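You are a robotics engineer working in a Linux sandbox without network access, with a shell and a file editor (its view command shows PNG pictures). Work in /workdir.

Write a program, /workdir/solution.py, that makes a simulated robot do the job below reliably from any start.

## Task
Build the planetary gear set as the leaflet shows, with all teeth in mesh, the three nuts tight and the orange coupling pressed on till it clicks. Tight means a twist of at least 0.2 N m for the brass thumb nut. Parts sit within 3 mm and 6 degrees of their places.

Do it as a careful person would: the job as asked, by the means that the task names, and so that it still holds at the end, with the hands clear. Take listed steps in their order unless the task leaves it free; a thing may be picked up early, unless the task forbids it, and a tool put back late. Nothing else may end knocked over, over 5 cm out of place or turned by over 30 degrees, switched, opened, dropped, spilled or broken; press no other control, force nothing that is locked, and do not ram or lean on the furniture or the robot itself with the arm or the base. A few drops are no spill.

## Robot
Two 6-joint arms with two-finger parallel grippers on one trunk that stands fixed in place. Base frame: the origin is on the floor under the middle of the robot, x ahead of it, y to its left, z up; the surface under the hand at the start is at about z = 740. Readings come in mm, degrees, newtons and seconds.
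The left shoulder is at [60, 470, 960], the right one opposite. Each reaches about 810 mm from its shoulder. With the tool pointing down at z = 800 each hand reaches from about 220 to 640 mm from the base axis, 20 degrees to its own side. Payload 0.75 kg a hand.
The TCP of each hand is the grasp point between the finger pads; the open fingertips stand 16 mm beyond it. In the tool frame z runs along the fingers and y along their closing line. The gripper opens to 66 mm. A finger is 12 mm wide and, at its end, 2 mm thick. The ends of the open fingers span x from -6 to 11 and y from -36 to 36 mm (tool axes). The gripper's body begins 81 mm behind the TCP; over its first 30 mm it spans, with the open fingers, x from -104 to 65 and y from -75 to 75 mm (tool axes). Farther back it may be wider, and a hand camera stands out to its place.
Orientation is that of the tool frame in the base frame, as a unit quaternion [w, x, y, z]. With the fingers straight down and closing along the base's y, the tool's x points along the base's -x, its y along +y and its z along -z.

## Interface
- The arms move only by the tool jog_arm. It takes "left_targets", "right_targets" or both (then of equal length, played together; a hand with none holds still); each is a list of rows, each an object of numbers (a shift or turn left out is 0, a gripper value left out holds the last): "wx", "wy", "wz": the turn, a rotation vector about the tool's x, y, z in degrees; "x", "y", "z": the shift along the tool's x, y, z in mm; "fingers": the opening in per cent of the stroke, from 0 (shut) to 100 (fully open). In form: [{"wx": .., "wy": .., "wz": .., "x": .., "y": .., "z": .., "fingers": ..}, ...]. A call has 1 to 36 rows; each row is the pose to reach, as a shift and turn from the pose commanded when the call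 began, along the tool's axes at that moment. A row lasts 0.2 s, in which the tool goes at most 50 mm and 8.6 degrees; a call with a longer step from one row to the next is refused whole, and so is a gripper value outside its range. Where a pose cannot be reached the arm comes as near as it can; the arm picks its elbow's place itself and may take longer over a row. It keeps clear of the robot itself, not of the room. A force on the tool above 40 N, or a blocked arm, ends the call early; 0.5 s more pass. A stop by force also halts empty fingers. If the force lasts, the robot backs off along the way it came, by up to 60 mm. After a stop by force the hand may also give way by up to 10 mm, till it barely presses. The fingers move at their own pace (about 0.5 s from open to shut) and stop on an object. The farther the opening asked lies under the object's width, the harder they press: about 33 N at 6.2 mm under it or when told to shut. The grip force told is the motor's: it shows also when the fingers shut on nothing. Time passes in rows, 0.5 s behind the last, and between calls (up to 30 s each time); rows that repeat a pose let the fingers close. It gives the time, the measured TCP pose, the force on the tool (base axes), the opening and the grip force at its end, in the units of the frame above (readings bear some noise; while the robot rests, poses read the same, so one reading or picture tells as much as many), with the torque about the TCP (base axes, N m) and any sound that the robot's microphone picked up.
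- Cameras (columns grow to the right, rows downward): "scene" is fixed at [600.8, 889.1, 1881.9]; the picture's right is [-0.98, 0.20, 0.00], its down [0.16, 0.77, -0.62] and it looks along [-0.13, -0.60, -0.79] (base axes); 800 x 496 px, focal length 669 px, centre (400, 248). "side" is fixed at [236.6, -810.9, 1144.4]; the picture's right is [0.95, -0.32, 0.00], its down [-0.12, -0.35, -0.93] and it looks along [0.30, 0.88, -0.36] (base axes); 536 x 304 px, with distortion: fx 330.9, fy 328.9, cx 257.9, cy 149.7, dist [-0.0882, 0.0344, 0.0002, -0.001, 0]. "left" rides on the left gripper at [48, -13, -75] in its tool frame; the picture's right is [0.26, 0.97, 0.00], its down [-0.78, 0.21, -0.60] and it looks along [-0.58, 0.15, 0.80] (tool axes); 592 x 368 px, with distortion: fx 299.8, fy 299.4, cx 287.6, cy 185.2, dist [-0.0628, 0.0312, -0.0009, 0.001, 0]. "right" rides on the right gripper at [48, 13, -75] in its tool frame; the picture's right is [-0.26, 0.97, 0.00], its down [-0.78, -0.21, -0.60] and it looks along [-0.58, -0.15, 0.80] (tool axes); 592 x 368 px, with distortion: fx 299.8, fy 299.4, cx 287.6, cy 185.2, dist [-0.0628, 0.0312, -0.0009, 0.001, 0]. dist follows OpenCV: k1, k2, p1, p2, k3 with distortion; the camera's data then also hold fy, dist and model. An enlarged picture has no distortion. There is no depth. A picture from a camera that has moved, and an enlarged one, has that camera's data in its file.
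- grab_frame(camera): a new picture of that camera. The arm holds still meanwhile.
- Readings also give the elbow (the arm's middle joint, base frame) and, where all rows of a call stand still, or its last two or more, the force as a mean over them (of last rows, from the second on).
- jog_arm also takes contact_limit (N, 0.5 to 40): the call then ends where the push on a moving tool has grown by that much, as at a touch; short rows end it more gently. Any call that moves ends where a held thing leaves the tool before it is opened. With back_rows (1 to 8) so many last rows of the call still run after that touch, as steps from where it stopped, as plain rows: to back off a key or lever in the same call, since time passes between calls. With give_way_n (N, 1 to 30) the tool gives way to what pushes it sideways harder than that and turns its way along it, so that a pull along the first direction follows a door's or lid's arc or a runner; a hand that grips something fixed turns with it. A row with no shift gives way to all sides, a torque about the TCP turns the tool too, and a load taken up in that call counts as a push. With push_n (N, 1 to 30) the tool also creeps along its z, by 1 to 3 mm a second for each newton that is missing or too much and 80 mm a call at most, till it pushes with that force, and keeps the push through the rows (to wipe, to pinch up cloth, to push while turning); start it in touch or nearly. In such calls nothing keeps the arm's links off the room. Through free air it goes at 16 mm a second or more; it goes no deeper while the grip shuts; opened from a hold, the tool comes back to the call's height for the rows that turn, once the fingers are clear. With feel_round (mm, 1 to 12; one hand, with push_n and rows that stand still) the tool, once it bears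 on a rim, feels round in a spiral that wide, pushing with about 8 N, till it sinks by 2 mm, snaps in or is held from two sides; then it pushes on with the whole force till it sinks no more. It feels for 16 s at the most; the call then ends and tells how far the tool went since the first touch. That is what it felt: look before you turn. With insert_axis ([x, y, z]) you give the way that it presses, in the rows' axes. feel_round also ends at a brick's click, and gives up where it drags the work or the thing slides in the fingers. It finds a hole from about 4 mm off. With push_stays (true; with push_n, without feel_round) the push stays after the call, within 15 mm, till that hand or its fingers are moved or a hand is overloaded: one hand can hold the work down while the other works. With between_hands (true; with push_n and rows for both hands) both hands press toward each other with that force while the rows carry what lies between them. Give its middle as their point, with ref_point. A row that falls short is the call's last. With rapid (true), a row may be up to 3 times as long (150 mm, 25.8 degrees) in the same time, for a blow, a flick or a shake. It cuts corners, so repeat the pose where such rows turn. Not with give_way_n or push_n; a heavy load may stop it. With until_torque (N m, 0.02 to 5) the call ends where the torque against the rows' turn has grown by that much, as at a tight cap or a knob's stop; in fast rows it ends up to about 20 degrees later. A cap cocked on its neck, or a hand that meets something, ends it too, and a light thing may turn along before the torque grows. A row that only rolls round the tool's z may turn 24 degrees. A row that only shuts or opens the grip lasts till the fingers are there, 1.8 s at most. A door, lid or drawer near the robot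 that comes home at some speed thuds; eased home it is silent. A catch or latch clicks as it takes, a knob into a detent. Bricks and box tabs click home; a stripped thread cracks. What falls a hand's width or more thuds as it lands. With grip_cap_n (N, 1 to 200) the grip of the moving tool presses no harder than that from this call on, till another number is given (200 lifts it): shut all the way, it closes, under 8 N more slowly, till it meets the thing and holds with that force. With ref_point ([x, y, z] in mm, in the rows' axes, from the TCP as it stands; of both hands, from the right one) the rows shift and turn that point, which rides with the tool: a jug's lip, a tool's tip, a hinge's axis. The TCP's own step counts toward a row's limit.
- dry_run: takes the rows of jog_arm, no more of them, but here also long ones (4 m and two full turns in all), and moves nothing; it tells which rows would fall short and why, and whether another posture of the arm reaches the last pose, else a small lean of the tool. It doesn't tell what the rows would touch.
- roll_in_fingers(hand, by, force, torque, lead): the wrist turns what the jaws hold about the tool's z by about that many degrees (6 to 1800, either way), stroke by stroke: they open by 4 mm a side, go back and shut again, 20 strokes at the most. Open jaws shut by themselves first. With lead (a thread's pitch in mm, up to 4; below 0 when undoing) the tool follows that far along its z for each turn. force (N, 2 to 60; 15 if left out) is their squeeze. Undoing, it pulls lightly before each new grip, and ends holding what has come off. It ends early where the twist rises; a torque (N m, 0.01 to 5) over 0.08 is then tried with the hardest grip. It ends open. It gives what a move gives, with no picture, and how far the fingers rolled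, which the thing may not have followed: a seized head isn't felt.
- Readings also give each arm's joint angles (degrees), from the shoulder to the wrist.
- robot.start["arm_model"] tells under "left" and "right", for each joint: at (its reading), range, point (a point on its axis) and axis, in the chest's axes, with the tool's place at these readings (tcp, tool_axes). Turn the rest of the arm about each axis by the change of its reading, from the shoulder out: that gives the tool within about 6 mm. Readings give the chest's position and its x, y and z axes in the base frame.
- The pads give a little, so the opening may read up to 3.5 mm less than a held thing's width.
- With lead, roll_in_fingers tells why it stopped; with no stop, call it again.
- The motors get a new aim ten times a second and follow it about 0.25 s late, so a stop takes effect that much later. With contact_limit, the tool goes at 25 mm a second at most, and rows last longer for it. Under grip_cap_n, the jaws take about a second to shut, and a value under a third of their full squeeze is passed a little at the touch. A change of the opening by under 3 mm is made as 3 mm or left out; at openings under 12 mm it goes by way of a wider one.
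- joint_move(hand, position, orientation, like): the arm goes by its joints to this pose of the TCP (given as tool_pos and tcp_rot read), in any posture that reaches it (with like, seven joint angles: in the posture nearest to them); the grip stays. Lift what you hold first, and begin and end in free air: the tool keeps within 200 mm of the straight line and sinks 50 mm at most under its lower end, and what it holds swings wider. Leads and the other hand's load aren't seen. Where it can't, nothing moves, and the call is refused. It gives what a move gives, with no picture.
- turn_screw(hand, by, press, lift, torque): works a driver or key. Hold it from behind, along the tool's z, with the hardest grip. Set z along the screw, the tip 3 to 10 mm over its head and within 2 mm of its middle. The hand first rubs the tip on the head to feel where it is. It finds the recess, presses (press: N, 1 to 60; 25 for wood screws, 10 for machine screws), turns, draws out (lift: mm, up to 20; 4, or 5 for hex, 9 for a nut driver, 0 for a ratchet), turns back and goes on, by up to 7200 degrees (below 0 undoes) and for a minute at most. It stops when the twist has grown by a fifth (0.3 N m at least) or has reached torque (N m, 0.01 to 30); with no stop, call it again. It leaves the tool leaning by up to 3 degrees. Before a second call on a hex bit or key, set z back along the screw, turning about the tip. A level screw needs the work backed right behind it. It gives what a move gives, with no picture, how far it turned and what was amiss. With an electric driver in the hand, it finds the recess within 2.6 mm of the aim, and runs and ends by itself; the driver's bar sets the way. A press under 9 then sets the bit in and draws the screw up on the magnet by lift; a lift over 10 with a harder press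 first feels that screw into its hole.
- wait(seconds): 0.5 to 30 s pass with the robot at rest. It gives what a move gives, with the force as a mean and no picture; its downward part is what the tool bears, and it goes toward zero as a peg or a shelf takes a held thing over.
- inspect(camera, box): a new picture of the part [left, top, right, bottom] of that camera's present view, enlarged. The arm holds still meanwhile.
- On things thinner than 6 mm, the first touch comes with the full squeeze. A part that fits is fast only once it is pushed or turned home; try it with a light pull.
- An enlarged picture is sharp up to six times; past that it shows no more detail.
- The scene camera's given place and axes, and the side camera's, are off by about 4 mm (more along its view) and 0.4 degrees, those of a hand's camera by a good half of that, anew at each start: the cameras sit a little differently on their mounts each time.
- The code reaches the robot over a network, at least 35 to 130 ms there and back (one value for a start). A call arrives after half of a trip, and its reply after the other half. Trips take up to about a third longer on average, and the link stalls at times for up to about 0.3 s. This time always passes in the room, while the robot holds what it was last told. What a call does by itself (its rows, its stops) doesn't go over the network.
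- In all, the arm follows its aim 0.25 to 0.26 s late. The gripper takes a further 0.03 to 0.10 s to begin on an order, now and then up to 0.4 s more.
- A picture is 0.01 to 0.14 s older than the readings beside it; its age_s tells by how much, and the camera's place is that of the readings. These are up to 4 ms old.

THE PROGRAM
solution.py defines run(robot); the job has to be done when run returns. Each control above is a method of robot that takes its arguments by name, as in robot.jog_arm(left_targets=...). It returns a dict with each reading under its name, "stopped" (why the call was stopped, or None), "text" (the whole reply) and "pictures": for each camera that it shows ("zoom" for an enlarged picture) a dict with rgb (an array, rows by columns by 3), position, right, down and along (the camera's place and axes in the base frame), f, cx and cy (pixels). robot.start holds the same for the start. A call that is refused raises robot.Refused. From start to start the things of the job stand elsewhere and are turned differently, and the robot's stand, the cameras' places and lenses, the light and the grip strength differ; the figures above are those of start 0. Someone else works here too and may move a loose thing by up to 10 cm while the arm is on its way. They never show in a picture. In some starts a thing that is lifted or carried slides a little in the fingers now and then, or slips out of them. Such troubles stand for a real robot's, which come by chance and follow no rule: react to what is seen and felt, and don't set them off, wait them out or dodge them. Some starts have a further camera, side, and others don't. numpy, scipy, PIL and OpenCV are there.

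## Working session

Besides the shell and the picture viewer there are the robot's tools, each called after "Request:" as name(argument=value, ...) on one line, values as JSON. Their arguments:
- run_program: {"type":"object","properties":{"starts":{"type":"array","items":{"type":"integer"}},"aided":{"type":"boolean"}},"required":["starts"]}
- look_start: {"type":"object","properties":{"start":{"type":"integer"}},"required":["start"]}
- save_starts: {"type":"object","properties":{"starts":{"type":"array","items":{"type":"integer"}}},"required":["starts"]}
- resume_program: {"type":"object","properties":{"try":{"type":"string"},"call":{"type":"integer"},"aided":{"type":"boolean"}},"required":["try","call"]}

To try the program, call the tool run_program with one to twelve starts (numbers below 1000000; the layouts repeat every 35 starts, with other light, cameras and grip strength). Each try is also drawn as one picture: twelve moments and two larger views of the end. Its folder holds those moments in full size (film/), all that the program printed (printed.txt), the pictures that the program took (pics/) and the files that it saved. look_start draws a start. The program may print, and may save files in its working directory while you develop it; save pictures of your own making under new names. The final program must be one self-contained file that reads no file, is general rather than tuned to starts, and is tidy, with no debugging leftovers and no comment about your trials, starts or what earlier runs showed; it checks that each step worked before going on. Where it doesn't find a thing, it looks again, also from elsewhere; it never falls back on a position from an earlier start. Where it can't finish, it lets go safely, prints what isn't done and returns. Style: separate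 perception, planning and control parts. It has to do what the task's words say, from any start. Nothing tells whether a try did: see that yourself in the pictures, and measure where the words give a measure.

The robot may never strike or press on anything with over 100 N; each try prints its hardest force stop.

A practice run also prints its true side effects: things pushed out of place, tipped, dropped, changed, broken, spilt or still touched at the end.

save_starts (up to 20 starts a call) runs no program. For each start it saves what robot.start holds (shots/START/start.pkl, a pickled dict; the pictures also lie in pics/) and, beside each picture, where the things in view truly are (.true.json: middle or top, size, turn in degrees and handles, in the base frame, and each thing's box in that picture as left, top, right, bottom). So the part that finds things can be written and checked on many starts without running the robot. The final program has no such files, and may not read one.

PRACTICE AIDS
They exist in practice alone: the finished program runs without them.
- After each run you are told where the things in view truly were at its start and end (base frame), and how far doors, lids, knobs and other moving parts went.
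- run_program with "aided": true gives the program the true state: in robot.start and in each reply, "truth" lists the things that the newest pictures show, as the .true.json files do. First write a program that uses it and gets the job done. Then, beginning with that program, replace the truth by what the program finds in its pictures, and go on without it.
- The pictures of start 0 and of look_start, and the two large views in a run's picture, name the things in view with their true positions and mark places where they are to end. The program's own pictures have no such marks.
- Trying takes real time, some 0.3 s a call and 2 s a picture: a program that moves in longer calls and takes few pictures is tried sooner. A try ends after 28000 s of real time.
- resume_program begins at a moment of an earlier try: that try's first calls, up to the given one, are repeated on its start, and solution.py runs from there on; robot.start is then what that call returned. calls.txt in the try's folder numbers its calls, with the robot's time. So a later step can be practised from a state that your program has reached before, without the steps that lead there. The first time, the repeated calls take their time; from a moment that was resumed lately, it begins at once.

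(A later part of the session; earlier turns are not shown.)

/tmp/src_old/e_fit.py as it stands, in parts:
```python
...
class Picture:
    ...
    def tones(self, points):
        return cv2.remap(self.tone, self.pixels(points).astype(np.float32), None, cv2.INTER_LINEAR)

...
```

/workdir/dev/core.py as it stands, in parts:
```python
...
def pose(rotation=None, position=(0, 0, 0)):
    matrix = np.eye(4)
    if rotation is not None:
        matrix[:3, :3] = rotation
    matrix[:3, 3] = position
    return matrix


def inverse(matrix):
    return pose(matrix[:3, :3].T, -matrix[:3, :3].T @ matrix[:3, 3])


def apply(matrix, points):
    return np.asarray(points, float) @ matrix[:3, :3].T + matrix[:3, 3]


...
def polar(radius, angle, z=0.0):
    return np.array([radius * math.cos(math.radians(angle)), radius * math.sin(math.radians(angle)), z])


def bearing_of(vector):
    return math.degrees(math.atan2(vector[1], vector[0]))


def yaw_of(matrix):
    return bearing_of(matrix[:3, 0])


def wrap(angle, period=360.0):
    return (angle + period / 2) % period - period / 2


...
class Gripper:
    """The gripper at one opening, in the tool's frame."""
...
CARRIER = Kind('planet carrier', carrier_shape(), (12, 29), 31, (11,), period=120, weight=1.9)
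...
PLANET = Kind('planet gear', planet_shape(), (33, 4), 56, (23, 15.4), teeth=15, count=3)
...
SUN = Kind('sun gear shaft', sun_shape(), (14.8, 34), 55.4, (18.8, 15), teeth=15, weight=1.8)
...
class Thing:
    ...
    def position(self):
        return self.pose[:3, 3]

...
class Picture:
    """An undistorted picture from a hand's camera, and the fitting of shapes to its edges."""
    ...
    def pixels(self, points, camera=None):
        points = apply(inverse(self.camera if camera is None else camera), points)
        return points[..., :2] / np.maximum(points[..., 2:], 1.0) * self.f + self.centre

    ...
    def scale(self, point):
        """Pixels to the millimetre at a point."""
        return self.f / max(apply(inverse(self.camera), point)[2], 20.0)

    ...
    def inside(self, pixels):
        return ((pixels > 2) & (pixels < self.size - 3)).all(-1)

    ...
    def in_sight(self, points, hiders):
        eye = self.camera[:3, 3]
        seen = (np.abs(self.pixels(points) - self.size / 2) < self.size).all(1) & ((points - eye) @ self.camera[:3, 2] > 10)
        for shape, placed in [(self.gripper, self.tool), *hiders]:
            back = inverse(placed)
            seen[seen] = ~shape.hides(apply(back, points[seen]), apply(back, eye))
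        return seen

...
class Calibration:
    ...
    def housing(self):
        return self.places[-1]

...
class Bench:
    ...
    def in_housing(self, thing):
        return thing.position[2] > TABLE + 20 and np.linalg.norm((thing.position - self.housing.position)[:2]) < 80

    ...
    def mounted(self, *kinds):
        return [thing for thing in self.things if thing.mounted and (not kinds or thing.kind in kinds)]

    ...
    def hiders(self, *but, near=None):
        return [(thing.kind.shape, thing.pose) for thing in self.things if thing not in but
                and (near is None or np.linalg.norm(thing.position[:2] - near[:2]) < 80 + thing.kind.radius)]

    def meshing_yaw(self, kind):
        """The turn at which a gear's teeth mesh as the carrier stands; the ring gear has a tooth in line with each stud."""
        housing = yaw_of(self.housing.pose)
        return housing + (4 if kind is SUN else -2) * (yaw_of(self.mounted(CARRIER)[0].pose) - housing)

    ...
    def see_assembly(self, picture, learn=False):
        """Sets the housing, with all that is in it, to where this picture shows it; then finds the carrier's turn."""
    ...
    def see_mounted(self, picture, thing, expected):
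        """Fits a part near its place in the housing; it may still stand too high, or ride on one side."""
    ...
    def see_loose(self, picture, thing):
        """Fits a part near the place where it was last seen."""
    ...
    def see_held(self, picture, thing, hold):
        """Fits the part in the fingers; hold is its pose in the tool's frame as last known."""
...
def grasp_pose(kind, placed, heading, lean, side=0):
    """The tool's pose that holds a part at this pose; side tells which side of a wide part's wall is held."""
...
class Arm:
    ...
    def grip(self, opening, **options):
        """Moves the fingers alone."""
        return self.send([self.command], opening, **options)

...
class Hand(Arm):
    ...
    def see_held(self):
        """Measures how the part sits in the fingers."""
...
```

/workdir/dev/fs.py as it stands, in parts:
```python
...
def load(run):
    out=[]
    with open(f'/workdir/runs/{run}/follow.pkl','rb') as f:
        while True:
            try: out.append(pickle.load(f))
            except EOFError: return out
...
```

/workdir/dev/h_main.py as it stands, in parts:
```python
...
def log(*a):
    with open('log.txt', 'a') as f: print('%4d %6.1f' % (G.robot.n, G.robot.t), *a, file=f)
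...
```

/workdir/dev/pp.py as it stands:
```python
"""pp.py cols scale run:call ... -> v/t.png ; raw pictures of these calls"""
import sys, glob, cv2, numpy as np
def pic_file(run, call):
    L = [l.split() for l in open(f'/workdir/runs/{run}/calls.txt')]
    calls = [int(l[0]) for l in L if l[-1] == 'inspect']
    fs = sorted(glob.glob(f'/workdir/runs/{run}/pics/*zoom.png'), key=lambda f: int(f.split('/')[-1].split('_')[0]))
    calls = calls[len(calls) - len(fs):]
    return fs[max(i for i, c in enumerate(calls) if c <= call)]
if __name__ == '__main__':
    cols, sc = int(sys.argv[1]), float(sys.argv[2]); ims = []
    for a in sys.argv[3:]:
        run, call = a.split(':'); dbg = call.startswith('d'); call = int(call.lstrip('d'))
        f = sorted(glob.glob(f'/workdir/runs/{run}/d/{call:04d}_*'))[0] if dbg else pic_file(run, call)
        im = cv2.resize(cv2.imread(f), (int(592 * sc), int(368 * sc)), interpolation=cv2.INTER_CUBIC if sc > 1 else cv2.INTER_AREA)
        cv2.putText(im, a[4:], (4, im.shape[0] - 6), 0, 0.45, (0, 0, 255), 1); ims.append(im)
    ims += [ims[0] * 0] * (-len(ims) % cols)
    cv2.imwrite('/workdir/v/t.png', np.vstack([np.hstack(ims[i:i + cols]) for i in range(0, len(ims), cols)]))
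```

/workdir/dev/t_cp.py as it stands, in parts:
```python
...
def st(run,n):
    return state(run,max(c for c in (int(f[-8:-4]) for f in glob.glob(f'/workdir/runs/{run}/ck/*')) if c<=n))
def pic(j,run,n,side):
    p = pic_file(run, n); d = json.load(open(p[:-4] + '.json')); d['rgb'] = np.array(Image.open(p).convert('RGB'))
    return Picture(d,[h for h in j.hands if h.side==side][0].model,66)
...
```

View /workdir/v/t.png

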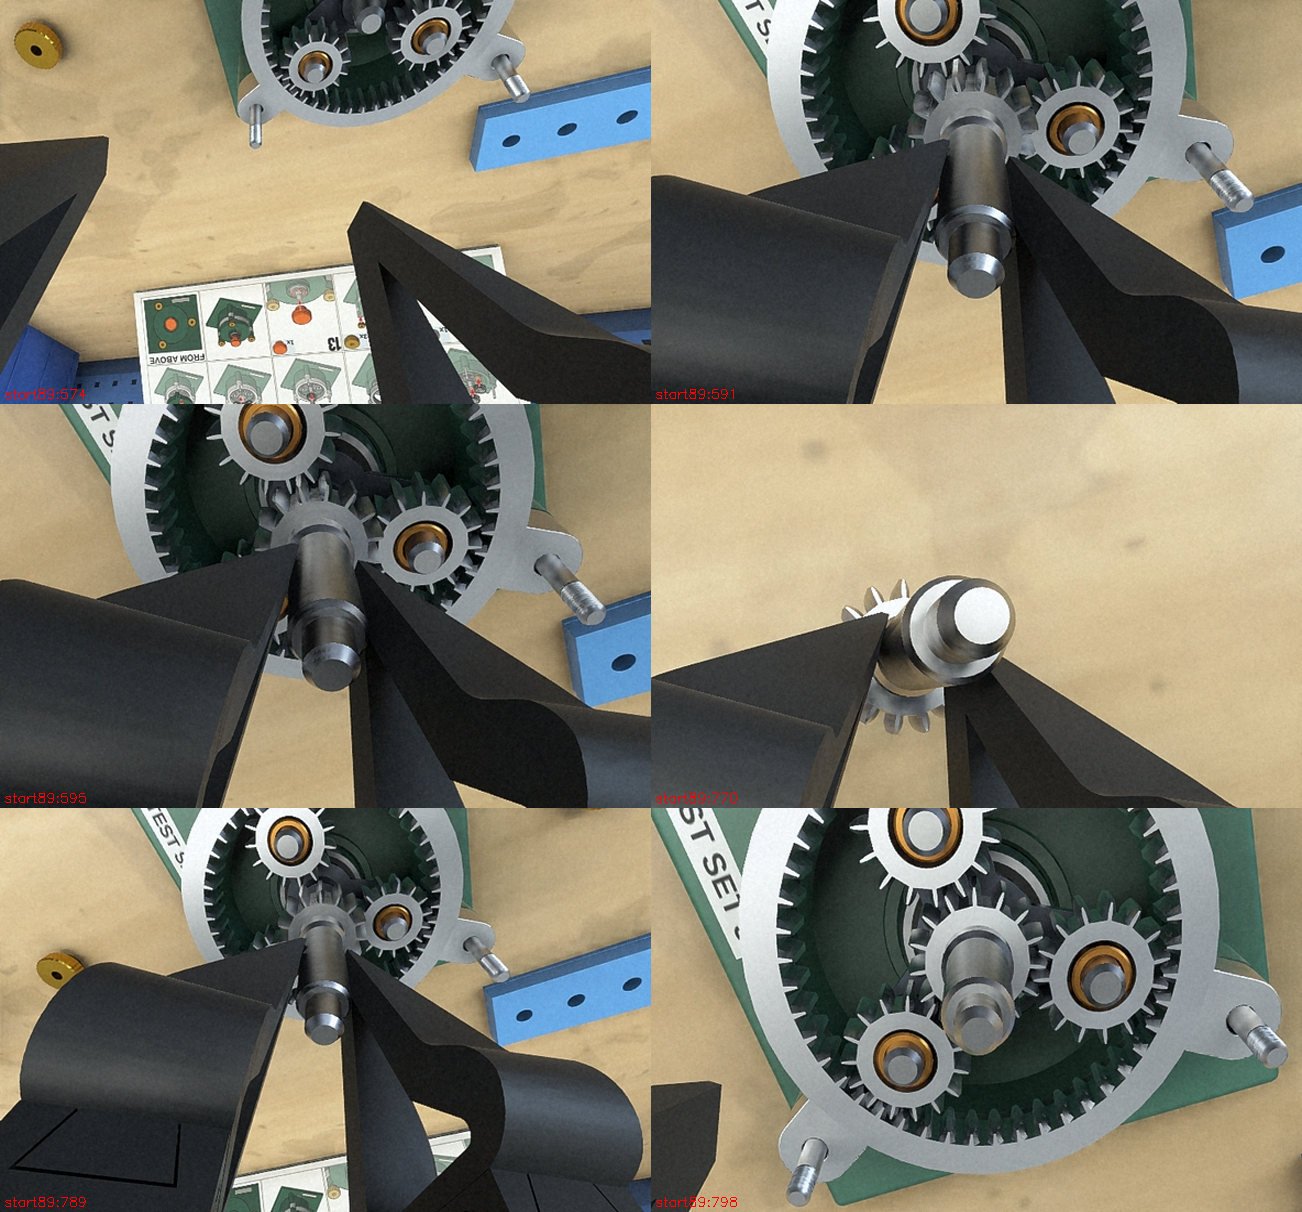

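```bash
cd /workdir/dev; cat > t_sun.py <<'E'
from t_cp import *
import sys
run, side = sys.argv[1], sys.argv[2]
for n in map(int, sys.argv[3:]):
    j=st(run,n); b=j.bench; p=pic(j,run,n,side); p.gripper=Gripper(66)
    b.see_assembly(p); c=b.mounted(CARRIER)[0]
    out=[]
    for t in b.mounted(PLANET):
        f=b.see_mounted(p,t,t.pose); rel=inverse(b.housing.pose)@f.pose
        phi=bearing_of(rel[:3,3]); yaw=yaw_of(rel)
        out.append('r%.1f phi%.1f z%.1f e%.1f sun%.1f ring%.1f (%.2f)'%(np.linalg.norm(rel[:2,3]),wrap(phi,120),rel[2,3],wrap(yaw_of(f.pose)-b.meshing_yaw(PLANET),24),(2*phi-yaw)%24,wrap(yaw+2*phi,24),f.score))
    cy=yaw_of(inverse(b.housing.pose)@c.pose)
    print(n,'carrier %.1f sun %.1f'%(cy,4*cy%24)); print('   '+'\n   '.join(out))
E
OMP_NUM_THREADS=1 python t_sun.py 050_start89 left 490 491 492 540 585 650 690 731 771 798; grep MESH ../runs/050_start89/log.txt
```

```text
490 carrier 62.8 sun 11.2
   r29.4 phi-58.3 z56.0 e0.3 sun8.8 ring-1.8 (0.00)
   r28.8 phi-56.0 z55.4 e1.2 sun12.3 ring3.5 (0.00)
   r30.3 phi-56.5 z55.4 e3.2 sun9.3 ring4.6 (0.00)
491 carrier 62.8 sun 11.2
   r29.4 phi-58.3 z56.0 e0.3 sun8.8 ring-1.8 (0.00)
   r28.8 phi-56.0 z55.4 e1.2 sun12.3 ring3.5 (0.00)
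   r30.3 phi-56.5 z55.4 e3.2 sun9.3 ring4.6 (0.00)
492 carrier 62.8 sun 11.2
   r29.4 phi-58.3 z56.0 e0.3 sun8.8 ring-1.8 (0.00)
   r28.8 phi-56.0 z55.4 e1.2 sun12.3 ring3.5 (0.00)
   r30.3 phi-56.5 z55.4 e3.2 sun9.3 ring4.6 (0.00)
540 carrier 62.3 sun 9.2
   r29.0 phi-57.6 z57.1 e-1.3 sun10.7 ring-1.0 (0.97)
   r29.8 phi-56.9 z57.1 e-0.3 sun11.2 ring1.4 (0.95)
   r29.8 phi-58.1 z57.0 e1.7 sun6.7 ring1.0 (0.96)
585 carrier 61.4 sun 5.5
   r29.4 phi-58.4 z56.4 e-3.5 sun9.5 ring-3.1 (0.88)
   r29.5 phi-58.5 z56.5 e-2.8 sun8.5 ring-2.6 (0.90)
   r29.3 phi-57.7 z59.9 e-1.6 sun9.0 ring0.2 (0.32)
650 carrier 62.2 sun 8.6
   r30.3 phi-57.5 z56.7 e-1.2 sun10.5 ring-0.5 (0.97)
   r29.6 phi-59.4 z56.0 e-0.4 sun5.9 ring-3.6 (0.94)
   r29.3 phi-56.7 z56.8 e0.7 sun10.2 ring2.9 (0.94)
690 carrier 62.6 sun 10.3
   r30.3 phi-57.1 z56.7 e0.1 sun10.9 ring0.7 (0.96)
   r29.7 phi-59.0 z55.9 e0.8 sun6.3 ring-2.3 (0.93)
   r29.0 phi-56.5 z57.4 e1.9 sun10.2 ring3.8 (0.96)
731 carrier 63.0 sun 11.9
   r30.2 phi-56.6 z56.7 e1.3 sun11.6 ring2.2 (0.97)
   r29.8 phi-58.8 z55.7 e2.0 sun6.4 ring-1.4 (0.94)
   r29.1 phi-56.0 z56.6 e3.1 sun10.8 ring5.2 (0.94)
771 carrier 63.3 sun 13.2
   r30.1 phi-55.2 z56.0 e2.3 sun13.9 ring5.2 (0.97)
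   r30.1 phi-58.2 z55.6 e3.0 sun7.1 ring-0.0 (0.94)
   r29.3 phi-56.9 z56.9 e4.1 sun8.6 ring3.6 (0.92)
798 carrier 63.1 sun 12.4
   r30.4 phi-54.8 z55.8 e-3.9 sun20.4 ring0.2 (0.89)
   r30.2 phi-57.5 z56.9 e-5.5 sun16.6 ring-6.8 (0.89)
   r29.4 phi-56.4 z56.4 e-5.6 sun19.1 ring-4.5 (0.92)
 487  763.3 MESH True [-0.3, 0.4, 1.5] carrier 0.76 62.4
```

```bash
cd /workdir/dev; grep -E "loose|align" ../runs/050_start89/log.txt | awk '$1>574 && $1<790' | sed -E 's/  +/ /g; s/asm.*carrier/c/' | cut -d' ' -f2,4- | tr '\n' ';' ; echo; cd ..; python dev/pp.py 3 0.7 050_start89:d577 050_start89:d582 050_start89:d591  050_start89:d619 050_start89:d624 050_start89:d629 || ls runs/050_start89/d | awk -F_ '$1>=574 && $1<=630' | tr '\n' ' '
```

```text
577 loose 0.82 [-0.4 -0.6 -0.1 0. 0. 0. ];585 align [-0.6 0.8 23.7 0.2 -0. 1. ] c 0.78 61.2;587 align [-1.6 0.5 20.4 0.2 0.3 0. ] c 0.78 61.3;589 align [-0.6 -0.8 20.3 -0.1 0.1 -0.1] c 0.79 61.3;619 loose 0.78 [ 0.1 -1.4 -0.2 0. -0. -0. ];627 align [ 0.1 0.4 24.8 0.1 0. 0.6] c 0.74 61.1;652 loose 0.79 [-0.1 -0.9 -0.1 0.1 -0. 0. ];660 align [-0.7 0.1 24.3 0.3 0. 1.7] c 0.56 61.7;662 align [-0.6 -0.8 23.8 -0.1 0.1 1.4] c 0.60 61.4;664 align [-0.5 -0.5 23.7 -0.1 0.1 0.5] c 0.61 61.3;692 loose 0.75 [-0.9 -2.2 -0. 0. -0. -0. ];700 align [-0.5 -1.2 24.1 0.4 0.2 2.4] c 0.59 61.9;702 align [-0.2 -0.7 22.5 -0.1 -0. 1.9] c 0.58 61.4;704 align [ 0. -0.4 21.7 -0.1 -0. -0.5] c 0.58 61.5;733 loose 0.75 [ 0. -1.4 -0.2 0. -0. -0. ];741 align [ 0.1 -0.8 24.1 0.1 0.4 1.7] c 0.59 62.3;743 align [ 0.6 -0.1 22.2 0.1 -0.1 0.9] c 0.58 62.1;745 align [ 0.4 -0.6 21.2 -0.1 -0.2 -0.1] c 0.60 62.3;773 loose 0.75 [ 0.8 -1.3 -0.1 0. 0. -0. ];781 align [-0. -0.3 23.4 0.1 0.1 -1.9] c 0.60 63.7;783 align [ 0. -1.2 22.3 -0.2 0.1 -0.7] c 0.60 63.8;785 align [-0.4 -0.8 22.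 -0.2 0.1 -1.8] c 0.55 64.2;787 align [-0.9 0.8 17.7 0.2 0.3 -1. ] c 0.52 64.3;789 align [ 0.5 -0.2 19.1 0. -0. -1.5] c 0.53 64.8;
```

View /workdir/v/t.png

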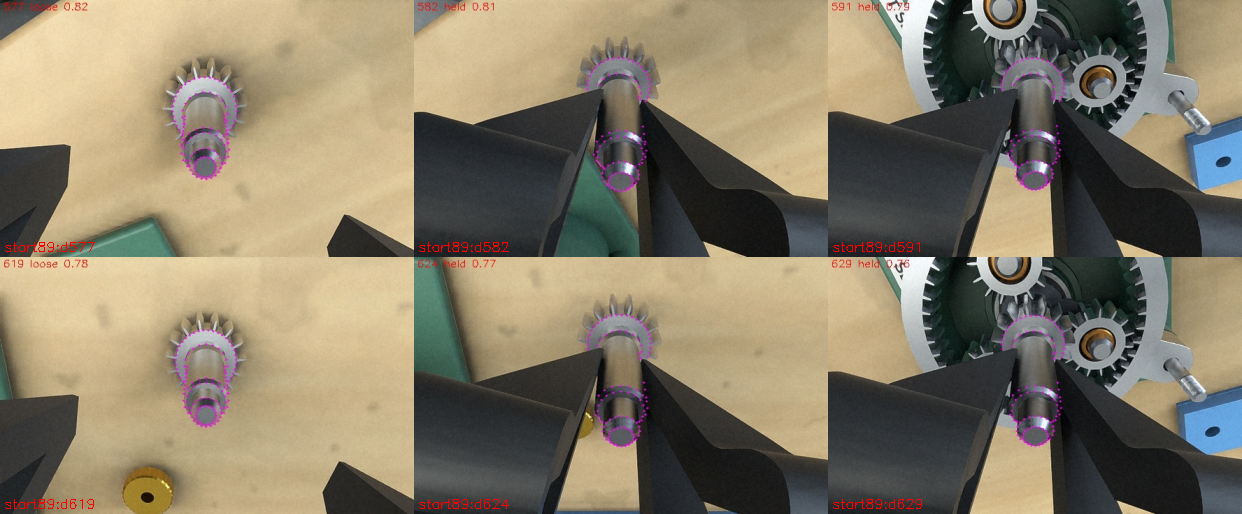

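```bash
cd /workdir/dev; cat > t_teeth.py <<'E'
from t_cp import *
import sys, re, pickle
from multiprocessing import Pool
# collects (picture, fit) of gears seen loose and held
def collect(run):
    L=open(f'/workdir/runs/{run}/log.txt').read().split('\n'); out=[]
    for i,l in enumerate(L):
        m=re.match(r'\s*(\d+) +[\d.]+ MOUNT (\w+) (sun gear shaft|planet gear)',l)
        if not m: continue
        n=int(m[1]); side=m[2]; kind=SUN if m[3][0]=='s' else PLANET
        seq=[]
        for l2 in L[i+1:i+14]:
            w=l2.split()
            if len(w)>2 and w[2] in('loose','held'): seq.append((w[2],int(w[0]),float(l2.split()[-1].rstrip(']') or l2.split()[-2])))
            if len(w)>2 and w[2] in('align','MOUNT','!!'): break
        if len(seq)>=3 and seq[0][0]=='loose': out.append((run,side,kind.name,n,seq[:3]))
    return out
if __name__=='__main__':
  for run in sorted(glob.glob('/workdir/runs/0[45][09]_start*')):
    run=run.split('/')[-1]
    if run[:3] not in('049','050'): continue
    c=collect(run)
    print(run[4:],' '.join('%s%.0f/%.0f'%(k[0],s[1][2],s[2][2]) for _,_,k,_,s in c))
E
OMP_NUM_THREADS=1 python t_teeth.py
```

```text
start108 p10/-0 p-0/0 p-0/-0 s-0/-0 s0/0
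start129 p-2/-1 p-3/0 p-6/-0 s-10/0
start137 p-12/-0 p0/-0 p-0/-0 s-0/-0
start76 p-0/0 p-3/-0 p1/0 s-0/1
start78 p7/0 p0/0 p2/4 s0/-0
start80 p-3/0 p-0/-0 p-0/-0 s-10/-0
start81 p-2/-0 p-1/0 p6/-0 p0/0 s-1/0
start82 p6/-0 p-4/0 p-9/0 s-0/0
start83 p1/-0 p6/0 p9/0 s2/0
start84 p10/-0 p6/0 p-10/-0 s-0/-2
start85 p-11/0 p-10/-0 p-11/0 p0/0 p0/0 s-8/-0
start86 p-7/0 p0/0 p4/0 p-0/0 p-0/0 p-0/0 p0/-0 p-0/0 p-0/0 p0/-0
start100 p0/0 p-0/0 p-10/-0 s1/-0
start121 p0/-0 p-0/-0 p0/-0 s12/-0
start87 p-6/0 p-0/-0 p0/-0 s-3/0
start88 p5/0 p0/-0 p-1/-0
start89 p0/0 p-9/-0 p3/-0 s0/-0 s0/-0 s-0/-0 s0/-0 s0/-0 s-1/-0
start90 p-2/0 p0/-0 p-6/3 s-11/-0
start91 p-5/0 p-6/0 p1/-0 p-1/-0 p0/0 p0/0 s-1/-2
start92 p-0/0 p0/0 p-2/-0 s-12/-1
start93 p-6/0 p-6/-0 p-10/-0 s-0/-0
start95 p-0/-0 p0/0 p-0/-0 s11/-1
start98 p0/-0 p-0/-0 p0/0 s1/-0 s-0/-0 s-0/-0
start99 p-0/0 p-2/0 p-10/0 p1/-0 s1/0
```

```bash
cd /workdir/dev; cat > t_teeth.py <<'E'
from t_cp import *
import sys, re, pickle
from multiprocessing import Pool
def collect(run):
    L=open(f'/workdir/runs/{run}/log.txt').read().split('\n'); out=[]
    for i,l in enumerate(L):
        m=re.match(r'\s*(\d+) +[\d.]+ MOUNT (\w+) (sun gear shaft|planet gear) \((-?\d+) (-?\d+)\) cost \S+ head (\S+) lean (\d+)',l)
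        if not m: continue
        n=int(m[1]); side=m[2]; kind=SUN if m[3][0]=='s' else PLANET
        seq=[]
        for l2 in L[i+1:i+14]:
            w=l2.split()
            if len(w)>2 and w[2] in('loose','held'): seq.append((w[2],int(w[0])))
            if len(w)>2 and w[2] in('align','MOUNT','!!'): break
        if len(seq)<3 or seq[0][0]!='loose': continue
        j=st(run,n); b=j.bench; t=min((t for t in b.things if t.kind is kind),key=lambda t:np.hypot(*(t.position[:2]-[int(m[4]),int(m[5])])))
        if b.in_housing(t): continue
        Picture.turn_to_teeth=lambda s,k,f,h:f
        p=pic(j,run,seq[0][1],side); f=b.see_loose(p,t); t.pose=f.pose
        item=[(p,f,b.hiders(t,near=t.position))]
        hold=inverse(grasp_pose(kind,t.pose,float(m[6]),int(m[7])))@t.pose
        for _,c in seq[1:3]:
            p=pic(j,run,c,side); p.gripper=Gripper(kind.grip[0]); f=b.see_held(p,t,hold); hold=inverse(p.tool)@f.pose
            item.append((p,f,[]))
        # unrolled ring: heights x radii x angles
        res=[]
        for p,f,h in item:
            radii=np.arange(10,18.1,0.5); ang=np.arange(360)
            pts=apply(f.pose,[[polar(r,a,15.15) for a in ang] for r in radii]); px=p.pixels(pts)
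            seen=(p.in_sight(pts.reshape(-1,3),[(kind.shape,f.pose),*h]).reshape(len(radii),-1)&p.inside(px))
            res.append(dict(tone=cv2.remap(p.tone,px.astype(np.float32),None,cv2.INTER_LINEAR),seen=seen,score=f.score,scale=p.scale(f.pose[:3,3])))
        out.append((run,n,kind.name[0],res))
    return out
if __name__=='__main__':
  runs=[r.split('/')[-1] for r in sorted(glob.glob('/workdir/runs/049_*')+glob.glob('/workdir/runs/050_*'))]
  pickle.dump(sum(Pool(2).map(collect,runs),[]),open('/tmp/teeth.pkl','wb'))
E
time OMP_NUM_THREADS=1 python t_teeth.py; cat > t_teeth2.py <<'E'
import pickle,numpy as np,cv2
D=pickle.load(open('/tmp/teeth.pkl','rb')); rows=[]
for run,n,k,res in [d for d in D if d[0][4:] in('start89','start121','start98')][:14]:
    ims=[]
    for r in res:
        im=np.clip(np.exp(r['tone'])-20,0,255).astype(np.uint8)[:,:,::-1].copy(); im[~r['seen']]//=4
        ims.append(cv2.resize(im,(420,50)))
    row=np.hstack(ims); cv2.putText(row,f'{run[4:]} {n} {k}',(2,10),0,0.35,(0,0,255)); rows+=[row,row[:3]*0]
cv2.imwrite('/workdir/v/t.png',np.vstack(rows))
E
python t_teeth2.py
```

```text
real	0m19.570s
user	0m20.666s
sys	0m1.135s
```

View /workdir/v/t.png

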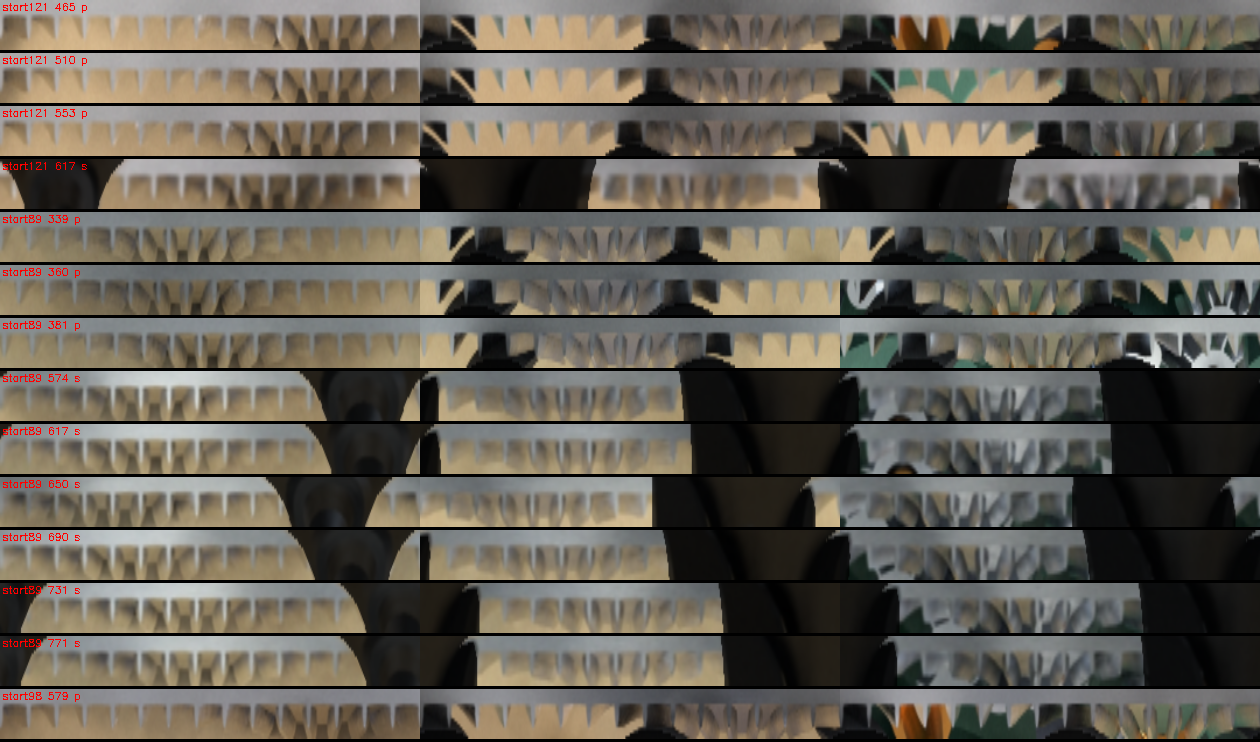

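```bash
cd /workdir/dev; cat > t_teeth2.py <<'E'
import pickle,numpy as np,cv2
D=pickle.load(open('/tmp/teeth.pkl','rb'))
def wrap(a,p): return (a+p/2)%p-p/2
steps=np.arange(24)
def cur(r):
    idx=[2,7,9,11]; tones=r['tone'][idx]; seen=r['seen'][idx].all(0).reshape(-1,24)
    alike=np.exp(-np.square((tones[1:]-tones[0])/0.05).mean(2)).mean(0).reshape(-1,24)
    alike=(alike*seen).sum(0)/np.maximum(seen.sum(0),3)
    alike=np.exp(-np.square(wrap(steps[:,None]-steps,24)/1.7))@alike/3
    aside=wrap(steps-alike.argmax(),24)
    return alike.max()-alike[np.abs(aside)>4].max(), wrap(alike.argmax(),24)
if __name__=='__main__':
  o=[]
  for run,n,k,res in D:
    c=[cur(r) for r in res]; o.append((k,c))
    if run[4:] in('start89','start121','start98','start95'): print(run,n,k,*['%.2f %3d |'%x for x in c])
  for k in 'ps':
    a=np.array([c for kk,c in o if kk==k]); print(k,len(a),'unconf',(a[:,:,0]<0.08).mean(0).round(2),'median',np.median(a[:,:,0],0).round(2),'dis',(np.abs(wrap(a[:,1:,1]-a[:,:1,1],24))>3).sum(0))
E
python t_teeth2.py
```

```text
050_start121 465 p 0.43   0 | 0.20   0 | 0.23   0 |
050_start121 510 p 0.40   0 | 0.22   0 | 0.25   0 |
050_start121 553 p 0.41   0 | 0.20   0 | 0.24   0 |
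050_start121 617 s 0.21 -12 | 0.32 -12 | 0.17 -12 |
050_start89 339 p 0.43   0 | 0.33   0 | 0.23   0 |
050_start89 360 p 0.42  -9 | 0.25  -9 | 0.31  -9 |
050_start89 381 p 0.40   3 | 0.28   3 | 0.23   3 |
050_start89 574 s 0.26   0 | 0.23   1 | 0.19   1 |
050_start89 617 s 0.25   1 | 0.28   1 | 0.21   1 |
050_start89 650 s 0.29   0 | 0.28   0 | 0.21  -1 |
050_start89 690 s 0.23   0 | 0.26   1 | 0.23   1 |
050_start89 731 s 0.25   0 | 0.24   1 | 0.23   0 |
050_start89 771 s 0.26  -1 | 0.25  -1 | 0.19  -1 |
050_start95 442 p 0.42   0 | 0.29   0 | 0.26   0 |
050_start95 483 p 0.33   0 | 0.26   1 | 0.30   1 |
050_start95 520 p 0.40   0 | 0.24   0 | 0.28   0 |
050_start95 583 s 0.00   0 | 0.13 -12 | 0.15 -12 |
050_start98 579 p 0.39   0 | 0.19   0 | 0.31   0 |
050_start98 621 p 0.41   0 | 0.21   0 | 0.26   0 |
050_start98 663 p 0.39   0 | 0.19   0 | 0.23   0 |
050_start98 727 s 0.30   0 | 0.30   1 | 0.21   0 |
050_start98 760 s 0.19   0 | 0.20  -1 | 0.23  -1 |
050_start98 795 s 0.26   0 | 0.20   0 | 0.25   0 |
p 79 unconf [0. 0. 0.] median [0.41 0.29 0.28] dis [0 1]
s 30 unconf [0.07 0.   0.  ] median [0.26 0.2  0.19] dis [1 1]
```

```bash
cd /workdir/dev; cat > t_sun2.py <<'E'
from t_cp import *
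import sys, re, pickle
from multiprocessing import Pool
def collect(run):
    L=[l for l in open(f'/workdir/runs/{run}/log.txt').read().split('\n')]; out=[]
    for i,l in enumerate(L):
        m=re.match(r'\s*(\d+) +[\d.]+ MOUNT (\w+) sun gear shaft',l)
        if not m: continue
        n=int(m[1]); side=m[2]; al=None; sinks=[]
        for l2 in L[i+1:]:
            w=l2.replace('[',' ').replace(']',' ').split()
            if len(w)<3 or w[2] in('MOUNT','CARRY') or 'MISHAP' in l2: break
            if w[2]=='align' and not sinks: al=(int(w[0]),[float(x) for x in w[3:9]],float(w[-1]))
            if w[2]=='sink' and al: sinks.append([float(x) for x in w[4:10]])
            if w[2]=='!' : sinks.append(None)
        if not al or not sinks: continue
        try:
            j=st(run,n); b=j.bench; p=pic(j,run,al[0],side); p.gripper=Gripper(14); b.see_assembly(p)
        except Exception as e: continue
        sun=(4*al[2]+sinks[0][5])%24; s=''
        for t in b.mounted(PLANET):
            f=b.see_mounted(p,t,t.pose); rel=inverse(b.housing.pose)@f.pose
            r=np.linalg.norm((f.pose[:3,3]-apply(b.mounted(CARRIER)[0].pose,[0,0,25]))[:2])
            if f.score>0.7 and f.count>50: s+=' r%.1f e%+3.0f'%(r,wrap(sun-(2*bearing_of(rel[:3,3])-yaw_of(rel)),24))
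        out.append('%s %4d h%.1f xy%.1f works%d point%+3.0f |%s'%(run[:3]+'_'+run[9:],n,sinks[0][2],np.hypot(*sinks[0][:2]),sum(x is None for x in sinks),wrap(sun-al[2],24),s))
    return out
runs=[r.split('/')[-1] for r in sorted(glob.glob('/workdir/runs/04[6-9]_*')+glob.glob('/workdir/runs/050_*'))]
runs=[r for r in runs if os.path.exists(f'/workdir/runs/{r}/log.txt')]
print('\n'.join(sorted(sum(Pool(2).map(collect,runs),[]),key=lambda s:float(s.split()[2][1:]))))
E
OMP_NUM_THREADS=1 python t_sun2.py 2>&1 | tail -70
```

```text
046_77  543 h7.6 xy0.8 works0 point-10 | r29.8 e +4 r29.9 e +3
050_93  585 h10.4 xy1.0 works0 point-11 | r29.7 e +0 r29.1 e -0
049_83  464 h10.9 xy0.9 works0 point +8 | r29.4 e +0
046_64  617 h11.2 xy0.9 works0 point +6 | r29.6 e +2 r29.3 e +1
047_73  636 h11.2 xy1.1 works0 point +8 | r29.4 e -9 r29.6 e -1
049_108  751 h11.3 xy0.4 works0 point -1 | r30.3 e +2 r29.5 e -1
049_129  484 h11.3 xy0.6 works0 point+10 | r30.0 e +2 r29.0 e -2
050_100  583 h11.4 xy0.4 works0 point -5 | r29.7 e +0 r29.6 e +3
050_91  944 h11.4 xy0.4 works0 point -8 | r29.8 e -7 r29.4 e -4
049_84  483 h11.8 xy0.4 works0 point +8 | r29.5 e +4
050_90  456 h11.8 xy0.9 works0 point-12 | r29.5 e -5 r29.5 e +2
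047_72  494 h11.9 xy0.1 works0 point-10 | r29.5 e +1 r30.6 e -2
047_96  641 h12.0 xy0.5 works0 point+12 | r29.4 e +1 r29.8 e +6
049_80  478 h12.0 xy0.7 works0 point-11 | r29.4 e -1 r29.5 e +1
049_82  452 h12.0 xy0.6 works0 point -7 | r30.7 e -4 r28.7 e -2
050_92  481 h12.0 xy0.4 works0 point -5 | r29.6 e -5 r29.3 e -2
046_60  581 h12.1 xy1.0 works0 point -2 |
046_77  462 h12.2 xy0.6 works0 point-10 | r29.8 e +3 r30.3 e -0
047_70  516 h12.2 xy0.6 works0 point +5 | r29.2 e -3 r30.4 e -2
049_81  477 h12.2 xy0.2 works0 point +9 | r29.0 e -4 r29.8 e +7
050_89  771 h12.2 xy0.4 works0 point +3 | r29.8 e +5 r29.7 e-11
050_99  658 h12.2 xy0.1 works0 point +9 | r29.8 e +2
046_63  663 h12.3 xy0.2 works0 point +8 | r29.7 e +4
050_95  583 h12.3 xy0.3 works0 point +3 |
046_68  505 h12.4 xy0.8 works0 point-12 | r29.1 e -0 r29.4 e -2
047_104  546 h12.5 xy1.0 works0 point -8 | r29.5 e +7
050_98  795 h12.5 xy0.2 works0 point -5 | r29.8 e +7
046_66  589 h12.6 xy0.1 works0 point -7 | r29.1 e +2 r29.2 e +5
047_97  604 h12.6 xy0.8 works0 point -4 | r30.0 e +1 r29.6 e -3
047_94  471 h12.7 xy0.6 works0 point-11 | r29.4 e -0
050_87  541 h12.8 xy0.4 works0 point +5 | r30.2 e +3
046_65  547 h12.9 xy0.4 works0 point -8 | r29.9 e +2 r29.0 e +0
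047_71  490 h12.9 xy0.6 works0 point +3 | r29.4 e -4 r30.4 e +1
047_79  582 h12.9 xy0.4 works0 point -2 | r29.0 e +2 r29.3 e -1
049_76  580 h12.9 xy0.6 works0 point+11 | r30.3 e +1 r30.5 e -3
049_85  607 h13.4 xy0.5 works0 point -8 | r29.1 e -2 r30.0 e -1
050_89  650 h14.5 xy1.1 works4 point -8 | r29.8 e -5 r29.4 e +0
050_89  617 h14.9 xy0.3 works3 point -9 | r29.4 e -6 r29.2 e -2
049_108  709 h15.0 xy1.1 works4 point -1 | r30.4 e +1 r29.4 e -1
047_75  595 h15.1 xy0.7 works0 point-11 | r29.6 e -3
050_89  690 h15.1 xy0.6 works4 point -8 | r29.8 e -5 r29.5 e +0
050_121  617 h15.2 xy1.9 works2 point-11 |
050_98  760 h15.2 xy1.2 works3 point-10 |
046_61  783 h15.3 xy1.3 works3 point -2 | r30.0 e -6 r29.7 e -1
049_78  585 h15.3 xy0.5 works4 point -3 | r28.9 e -4 r29.7 e +2
050_98  727 h15.3 xy1.6 works3 point -8 | r29.5 e+10
047_74  576 h15.4 xy0.9 works4 point +7 | r29.9 e +3 r28.8 e +3
050_89  574 h15.4 xy0.4 works5 point -8 | r29.5 e -4 r29.4 e -2
050_89  731 h15.4 xy0.7 works4 point -5 | r29.8 e -3 r29.5 e +3
049_137  713 h15.8 xy1.7 works1 point+12 | r29.5 e +3
```

```bash
cd /workdir; W=92 dev/lg 050_start89 813 890 'loose|~off|gripped' | cut -d' ' -f2,4- | head -60;  echo; W=92 dev/lg 050_start89 990 1080 'loose|~off|gripped|align' | cut -d' ' -f2,4- 
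```

```text
813 MOUNT left carrier top (320 -20) cost 1.3 head -47 lean 0 -> (408 127)
821 held 0.82 n172 [0.3 1. -0.1 0.3 0. -0.2]
823 held 0.81 n172 [0. -0. -0.1 0. -0. 0.]
824 align [-0.3 -0.8 61.4 -0.2 -0. -0.7] asm 0.62 n206 [-0.5 -0.5 0.2] carrier 0.61 
826 align [-0.3 0.7 59. 0. -0. -0.7] asm 0.63 n218 [-0.5 -0.4 0.3] carrier 0.60 63.9
827 sink 48.0 [-0.3 0.2 48.8 0. 0.1 -0.] F [0.9 -1.1 2.8]
828 held 0.77 n173 [0. 0. 0.1 0.2 0.2 -0.]
830 align [0.4 0.3 14.1 -0.1 0.3 -0.] asm 0.64 n249 [-0.7 -0.2 0.3] carrier 0.48 63.
831 sink 0.7 [0.6 0.5 2.3 -0.3 0.3 0.1] F [1.3 -1. 2.7]
832 held 0.76 n129 [0. 0. 0.2 -0.4 -0.1 0.1]
833 sink -3.0 [0.6 0.6 -0.1 -0.2 -0. 0.1] F [-3.9 3.6 2.5]
834 held 0.74 n116 [0. 0. -0.2 0.3 0.1 -0.1]
839 asm 0.65 n301 [-0.4 -0.5 0.1] carrier 0.60 63.8
840 seated 0.73 n154 [-0.2 -0.2 -0.4 -0.1 -0.2 0.1]
840 CARRY right housing cover (346 -193) cost 5.3 head 44 lean 0 -> (290 -40)
848 held 0.70 n137 [0.1 -0.1 0.1 0.2 -0.3 0.]
850 held 0.69 n137 [-0.1 0.1 0.2 0.2 -0. -0.]
851 sink 6.0 [-1.1 -0.1 5.5 -0. 0.3 -0.2] F [0.2 -1.6 1.5]
852 sink -3.0 [-1.3 -1.1 -0.6 0.1 0.5 0.] F [-5.7 -11.2 9.4]
855 MOUNT left housing cover (290 -42) cost 2.4 head -81 lean 12 -> (409 126)
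863 held 0.75 n137 [-0.1 0.1 -0.1 -0.3 0.5 0.]
865 held 0.75 n137 [-0. -0.1 -0.1 -0.1 0.1 -0.]
867 held 0.74 n137 [0. -0. 0. 0. 0. 0.]
868 align [-0.5 1. 46.6 0.1 0. 0.1] asm 0.00 n0 [0. 0. 0.] carrier 0.00 63.6
870 align [0.3 1.2 44.5 0.1 0. 0.] asm 0.00 n0 [0. 0. 0.] carrier 0.00 63.6
872 align [-0.4 0.8 43.2 0. -0.1 -0.3] asm 0.00 n0 [0. 0. 0.] carrier 0.00 63.6
873 sink 33.0 [0.2 0.4 34.6 0.2 -0. 0.] F [1.3 -0.8 1.4]
874 held 0.78 n137 [-0. -0. -0. -0. -0. -0.]
875 sink 22.0 [-1.4 -0.5 28.8 -0.1 0.4 0.2] F [-0.2 -1.1 12.4]
876 held 0.78 n138 [0.1 0.2 0. 0.3 -0.3 0.7]
877 ! work 1.5 4 [0.8 -0.3 28.3 0.3 0. 0.9] F [-1.8 2.3 4.7]
878 sink 22.0 [-0.1 -0.6 28.2 0.1 0.3 0.8] F [-1.2 1. 10.5]
879 held 0.77 n138 [-0.1 0.3 0.3 0.7 0.2 0.1]
880 ! work 3.0 6 [0.8 -0.9 27. 0.4 -0.2 0.6] F [-2. 3.6 4.7]
881 sink 22.0 [-0.2 -1.2 27.4 0.2 -0. 0.9] F [-2.1 1.5 11.4]
882 held 0.78 n141 [-0.4 0.6 0.6 1.4 0.8 -0.1]
883 ! work 1.5 9 [-0.1 -0.4 28.6 0.6 0.1 1.] F [3.2 -2. 12.6]
884 sink 22.0 [-1.2 -0.9 28.6 -0.1 0.6 0.7] F [0.4 -0.8 12.2]
885 held 0.77 n141 [0.1 0.2 0.1 0.3 -0.3 0.3]
886 ! work 3.0 9 [1.1 -0.1 28.7 0.5 -0.2 0.9] F [3.6 -2.4 13.7]
887 sink 22.0 [-2.2 -0.7 28.7 -0.1 0.7 0.2] F [-0.4 0.7 12.8]
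888 held 0.77 n142 [0.2 0. 0. 0.1 -0.5 0.8]
888 !! MISHAP the housing cover caught on its way in

995 sink 33.0 [1.8 -0.5 33.7 0.1 -0.1 0.1] F [0.9 -1.2 1.]
996 held 0.80 n138 [-0. 0. 0. 0. -0. -0.]
997 sink 22.0 [1. -0.8 28.1 -0.1 0.2 -0.1] F [0.8 1.2 11.4]
998 held 0.78 n139 [0. 0.5 0.3 0.9 0.2 -0.]
999 ! work 1.5 4 [3. 1.2 20. 0.2 -0.8 -0.6] F [1.3 -0.7 -1.6]
1575.2 20.0 [2.2 1.1 18.6 0.2 -0.5 0.] F [3.2 -3.5 -2.7]
1575.2 0.81 n134 [-0.4 -0.3 0. -0.7 0.8 -0.]
1577.4 6.9 [1. 0.6 8.3 -0.2 0.1 -0.4] F [-5.8 5.8 0.4]
1577.4 0.79 n129 [0.7 0.3 0.2 0.5 -1.6 0.]
1579.2 -3.0 [1.7 0.7 -0.4 0.4 -0.5 -0.3] F [3. -2.5 11.2]
1579.2 0.81 n124 [-0.2 -0.1 0. -0.3 0.5 0.]
1585.2 0.66 n100 [-0.3 -0.3 0.] carrier 0.00 63.7
1585.2 0.79 n151 [1.2 0.2 0.1 0.3 0. -1.7]
1585.2 right small bearing (444 -361) cost 7.0 head 16 lean 0 -> (290 -30)
1602.9 0.86 n169 [-0.1 -0. 0.6 0.2 0. 0.]
1607.9 0.87 n169 [0. -0. -0. -0. 0. 0.]
1609.3 6.0 [-0.8 -1.2 6.1 -0.4 0.5 0.] F [-4.6 -6.3 2.3]
1610.9 -3.0 [0.7 -1. 0. -0.2 0. 0.] F [-1.8 -3.5 9.4]
1614.6 left small bearing (291 -30) cost 4.0 head -65 lean 0 -> (409 126)
1632.5 0.89 n170 [0.1 0.7 -0.2 0.1 0. -0.]
1637.4 0.87 n170 [0. 0. 0. 0. 0. -0.]
1641.5 21.0 [0.3 0.6 20.9 0.2 -0. 0.1] F [1.1 -1.9 2.3]
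1643.3 10.0 [0.5 -0.3 8.8 0.2 -0.2 -0.1] F [1.5 -1.1 2.3]
1645.0 -3.0 [0.6 0.3 2.6 -0.1 -0.1 0.1] F [0.8 0. 15.1]
1650.7 0.63 n229 [-0.2 -0.1 -0.2] carrier 0.00 63.7
1650.7 0.92 n166 [-0.2 0.2 3.2 -3. 1.1 0.]
1654.3 0.63 n288 [-0.2 -0.5 -0.4] carrier 0.00 63.7
1654.3 0.88 n160 [0.7 0.3 3.1 -3.3 1.5 -0.]
1659.4 0.73 n264 [-0. -0.5 -0.] carrier 0.00 63.7
1659.4 0.86 n159 [-0.4 0.6 2.9 -3.4 1.2 -0.]
1659.4 MISHAP the small bearing does not sit in its place
1659.4 left small bearing (408 126) cost 5.2 head -45 lean 0 -> (409 126)
1669.6 0.91 n163 [-0.2 0.2 2.8 -3.3 1.3 0.]
1673.8 0.86 n146 [0.1 0.7 0.2 -0.5 -0.4 0.]
1676.5 21.0 [0.9 0.1 19.3 0.1 0. 0.1] F [-7.6 8. -0.7]
1676.5 0.86 n168 [-0. -0. -0. -0. 0. 0.]
1678.2 10.0 [0.4 -0.1 9.5 0.2 0.1 0.1] F [0.1 -0.4 3.4]
1680.2 -2.5 [0.4 0.2 2.2 0. 0.1 0.1] F [0.1 -0.4 14.8]
1681.3 -3.0 [0.4 0.3 2. 0. 0.1 0.1] F [-0.1 -0.8 14.]
1687.0 0.63 n230 [0.3 0.1 -0.1] carrier 0.00 63.7
1687.0 0.91 n167 [-0.2 0.1 3. -3. 1.6 0.1]
1690.8 0.60 n287 [0.2 -0.3 -0.4] carrier 0.00 63.7
1690.8 0.88 n160 [0.6 0.3 3. -3.2 1.9 0.2]
1696.1 0.70 n263 [-0.1 -0.4 0.1] carrier 0.00 63.7
1696.1 0.86 n159 [-0.4 0.6 2.9 -3.3 1.4 0.]
1696.1 MISHAP the small bearing does not sit in its place
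```

```bash
cd /workdir; python dev/pp.py 2 1.1 050_start89:d826 050_start89:d872 050_start89:d876 050_start89:d1011 050_start89:d1053 050_start89:d1056 || ls runs/050_start89/d | awk -F_ '$1>=1008 && $1<=1060' | tr '\n' ' '
```

```text
(no output)
```

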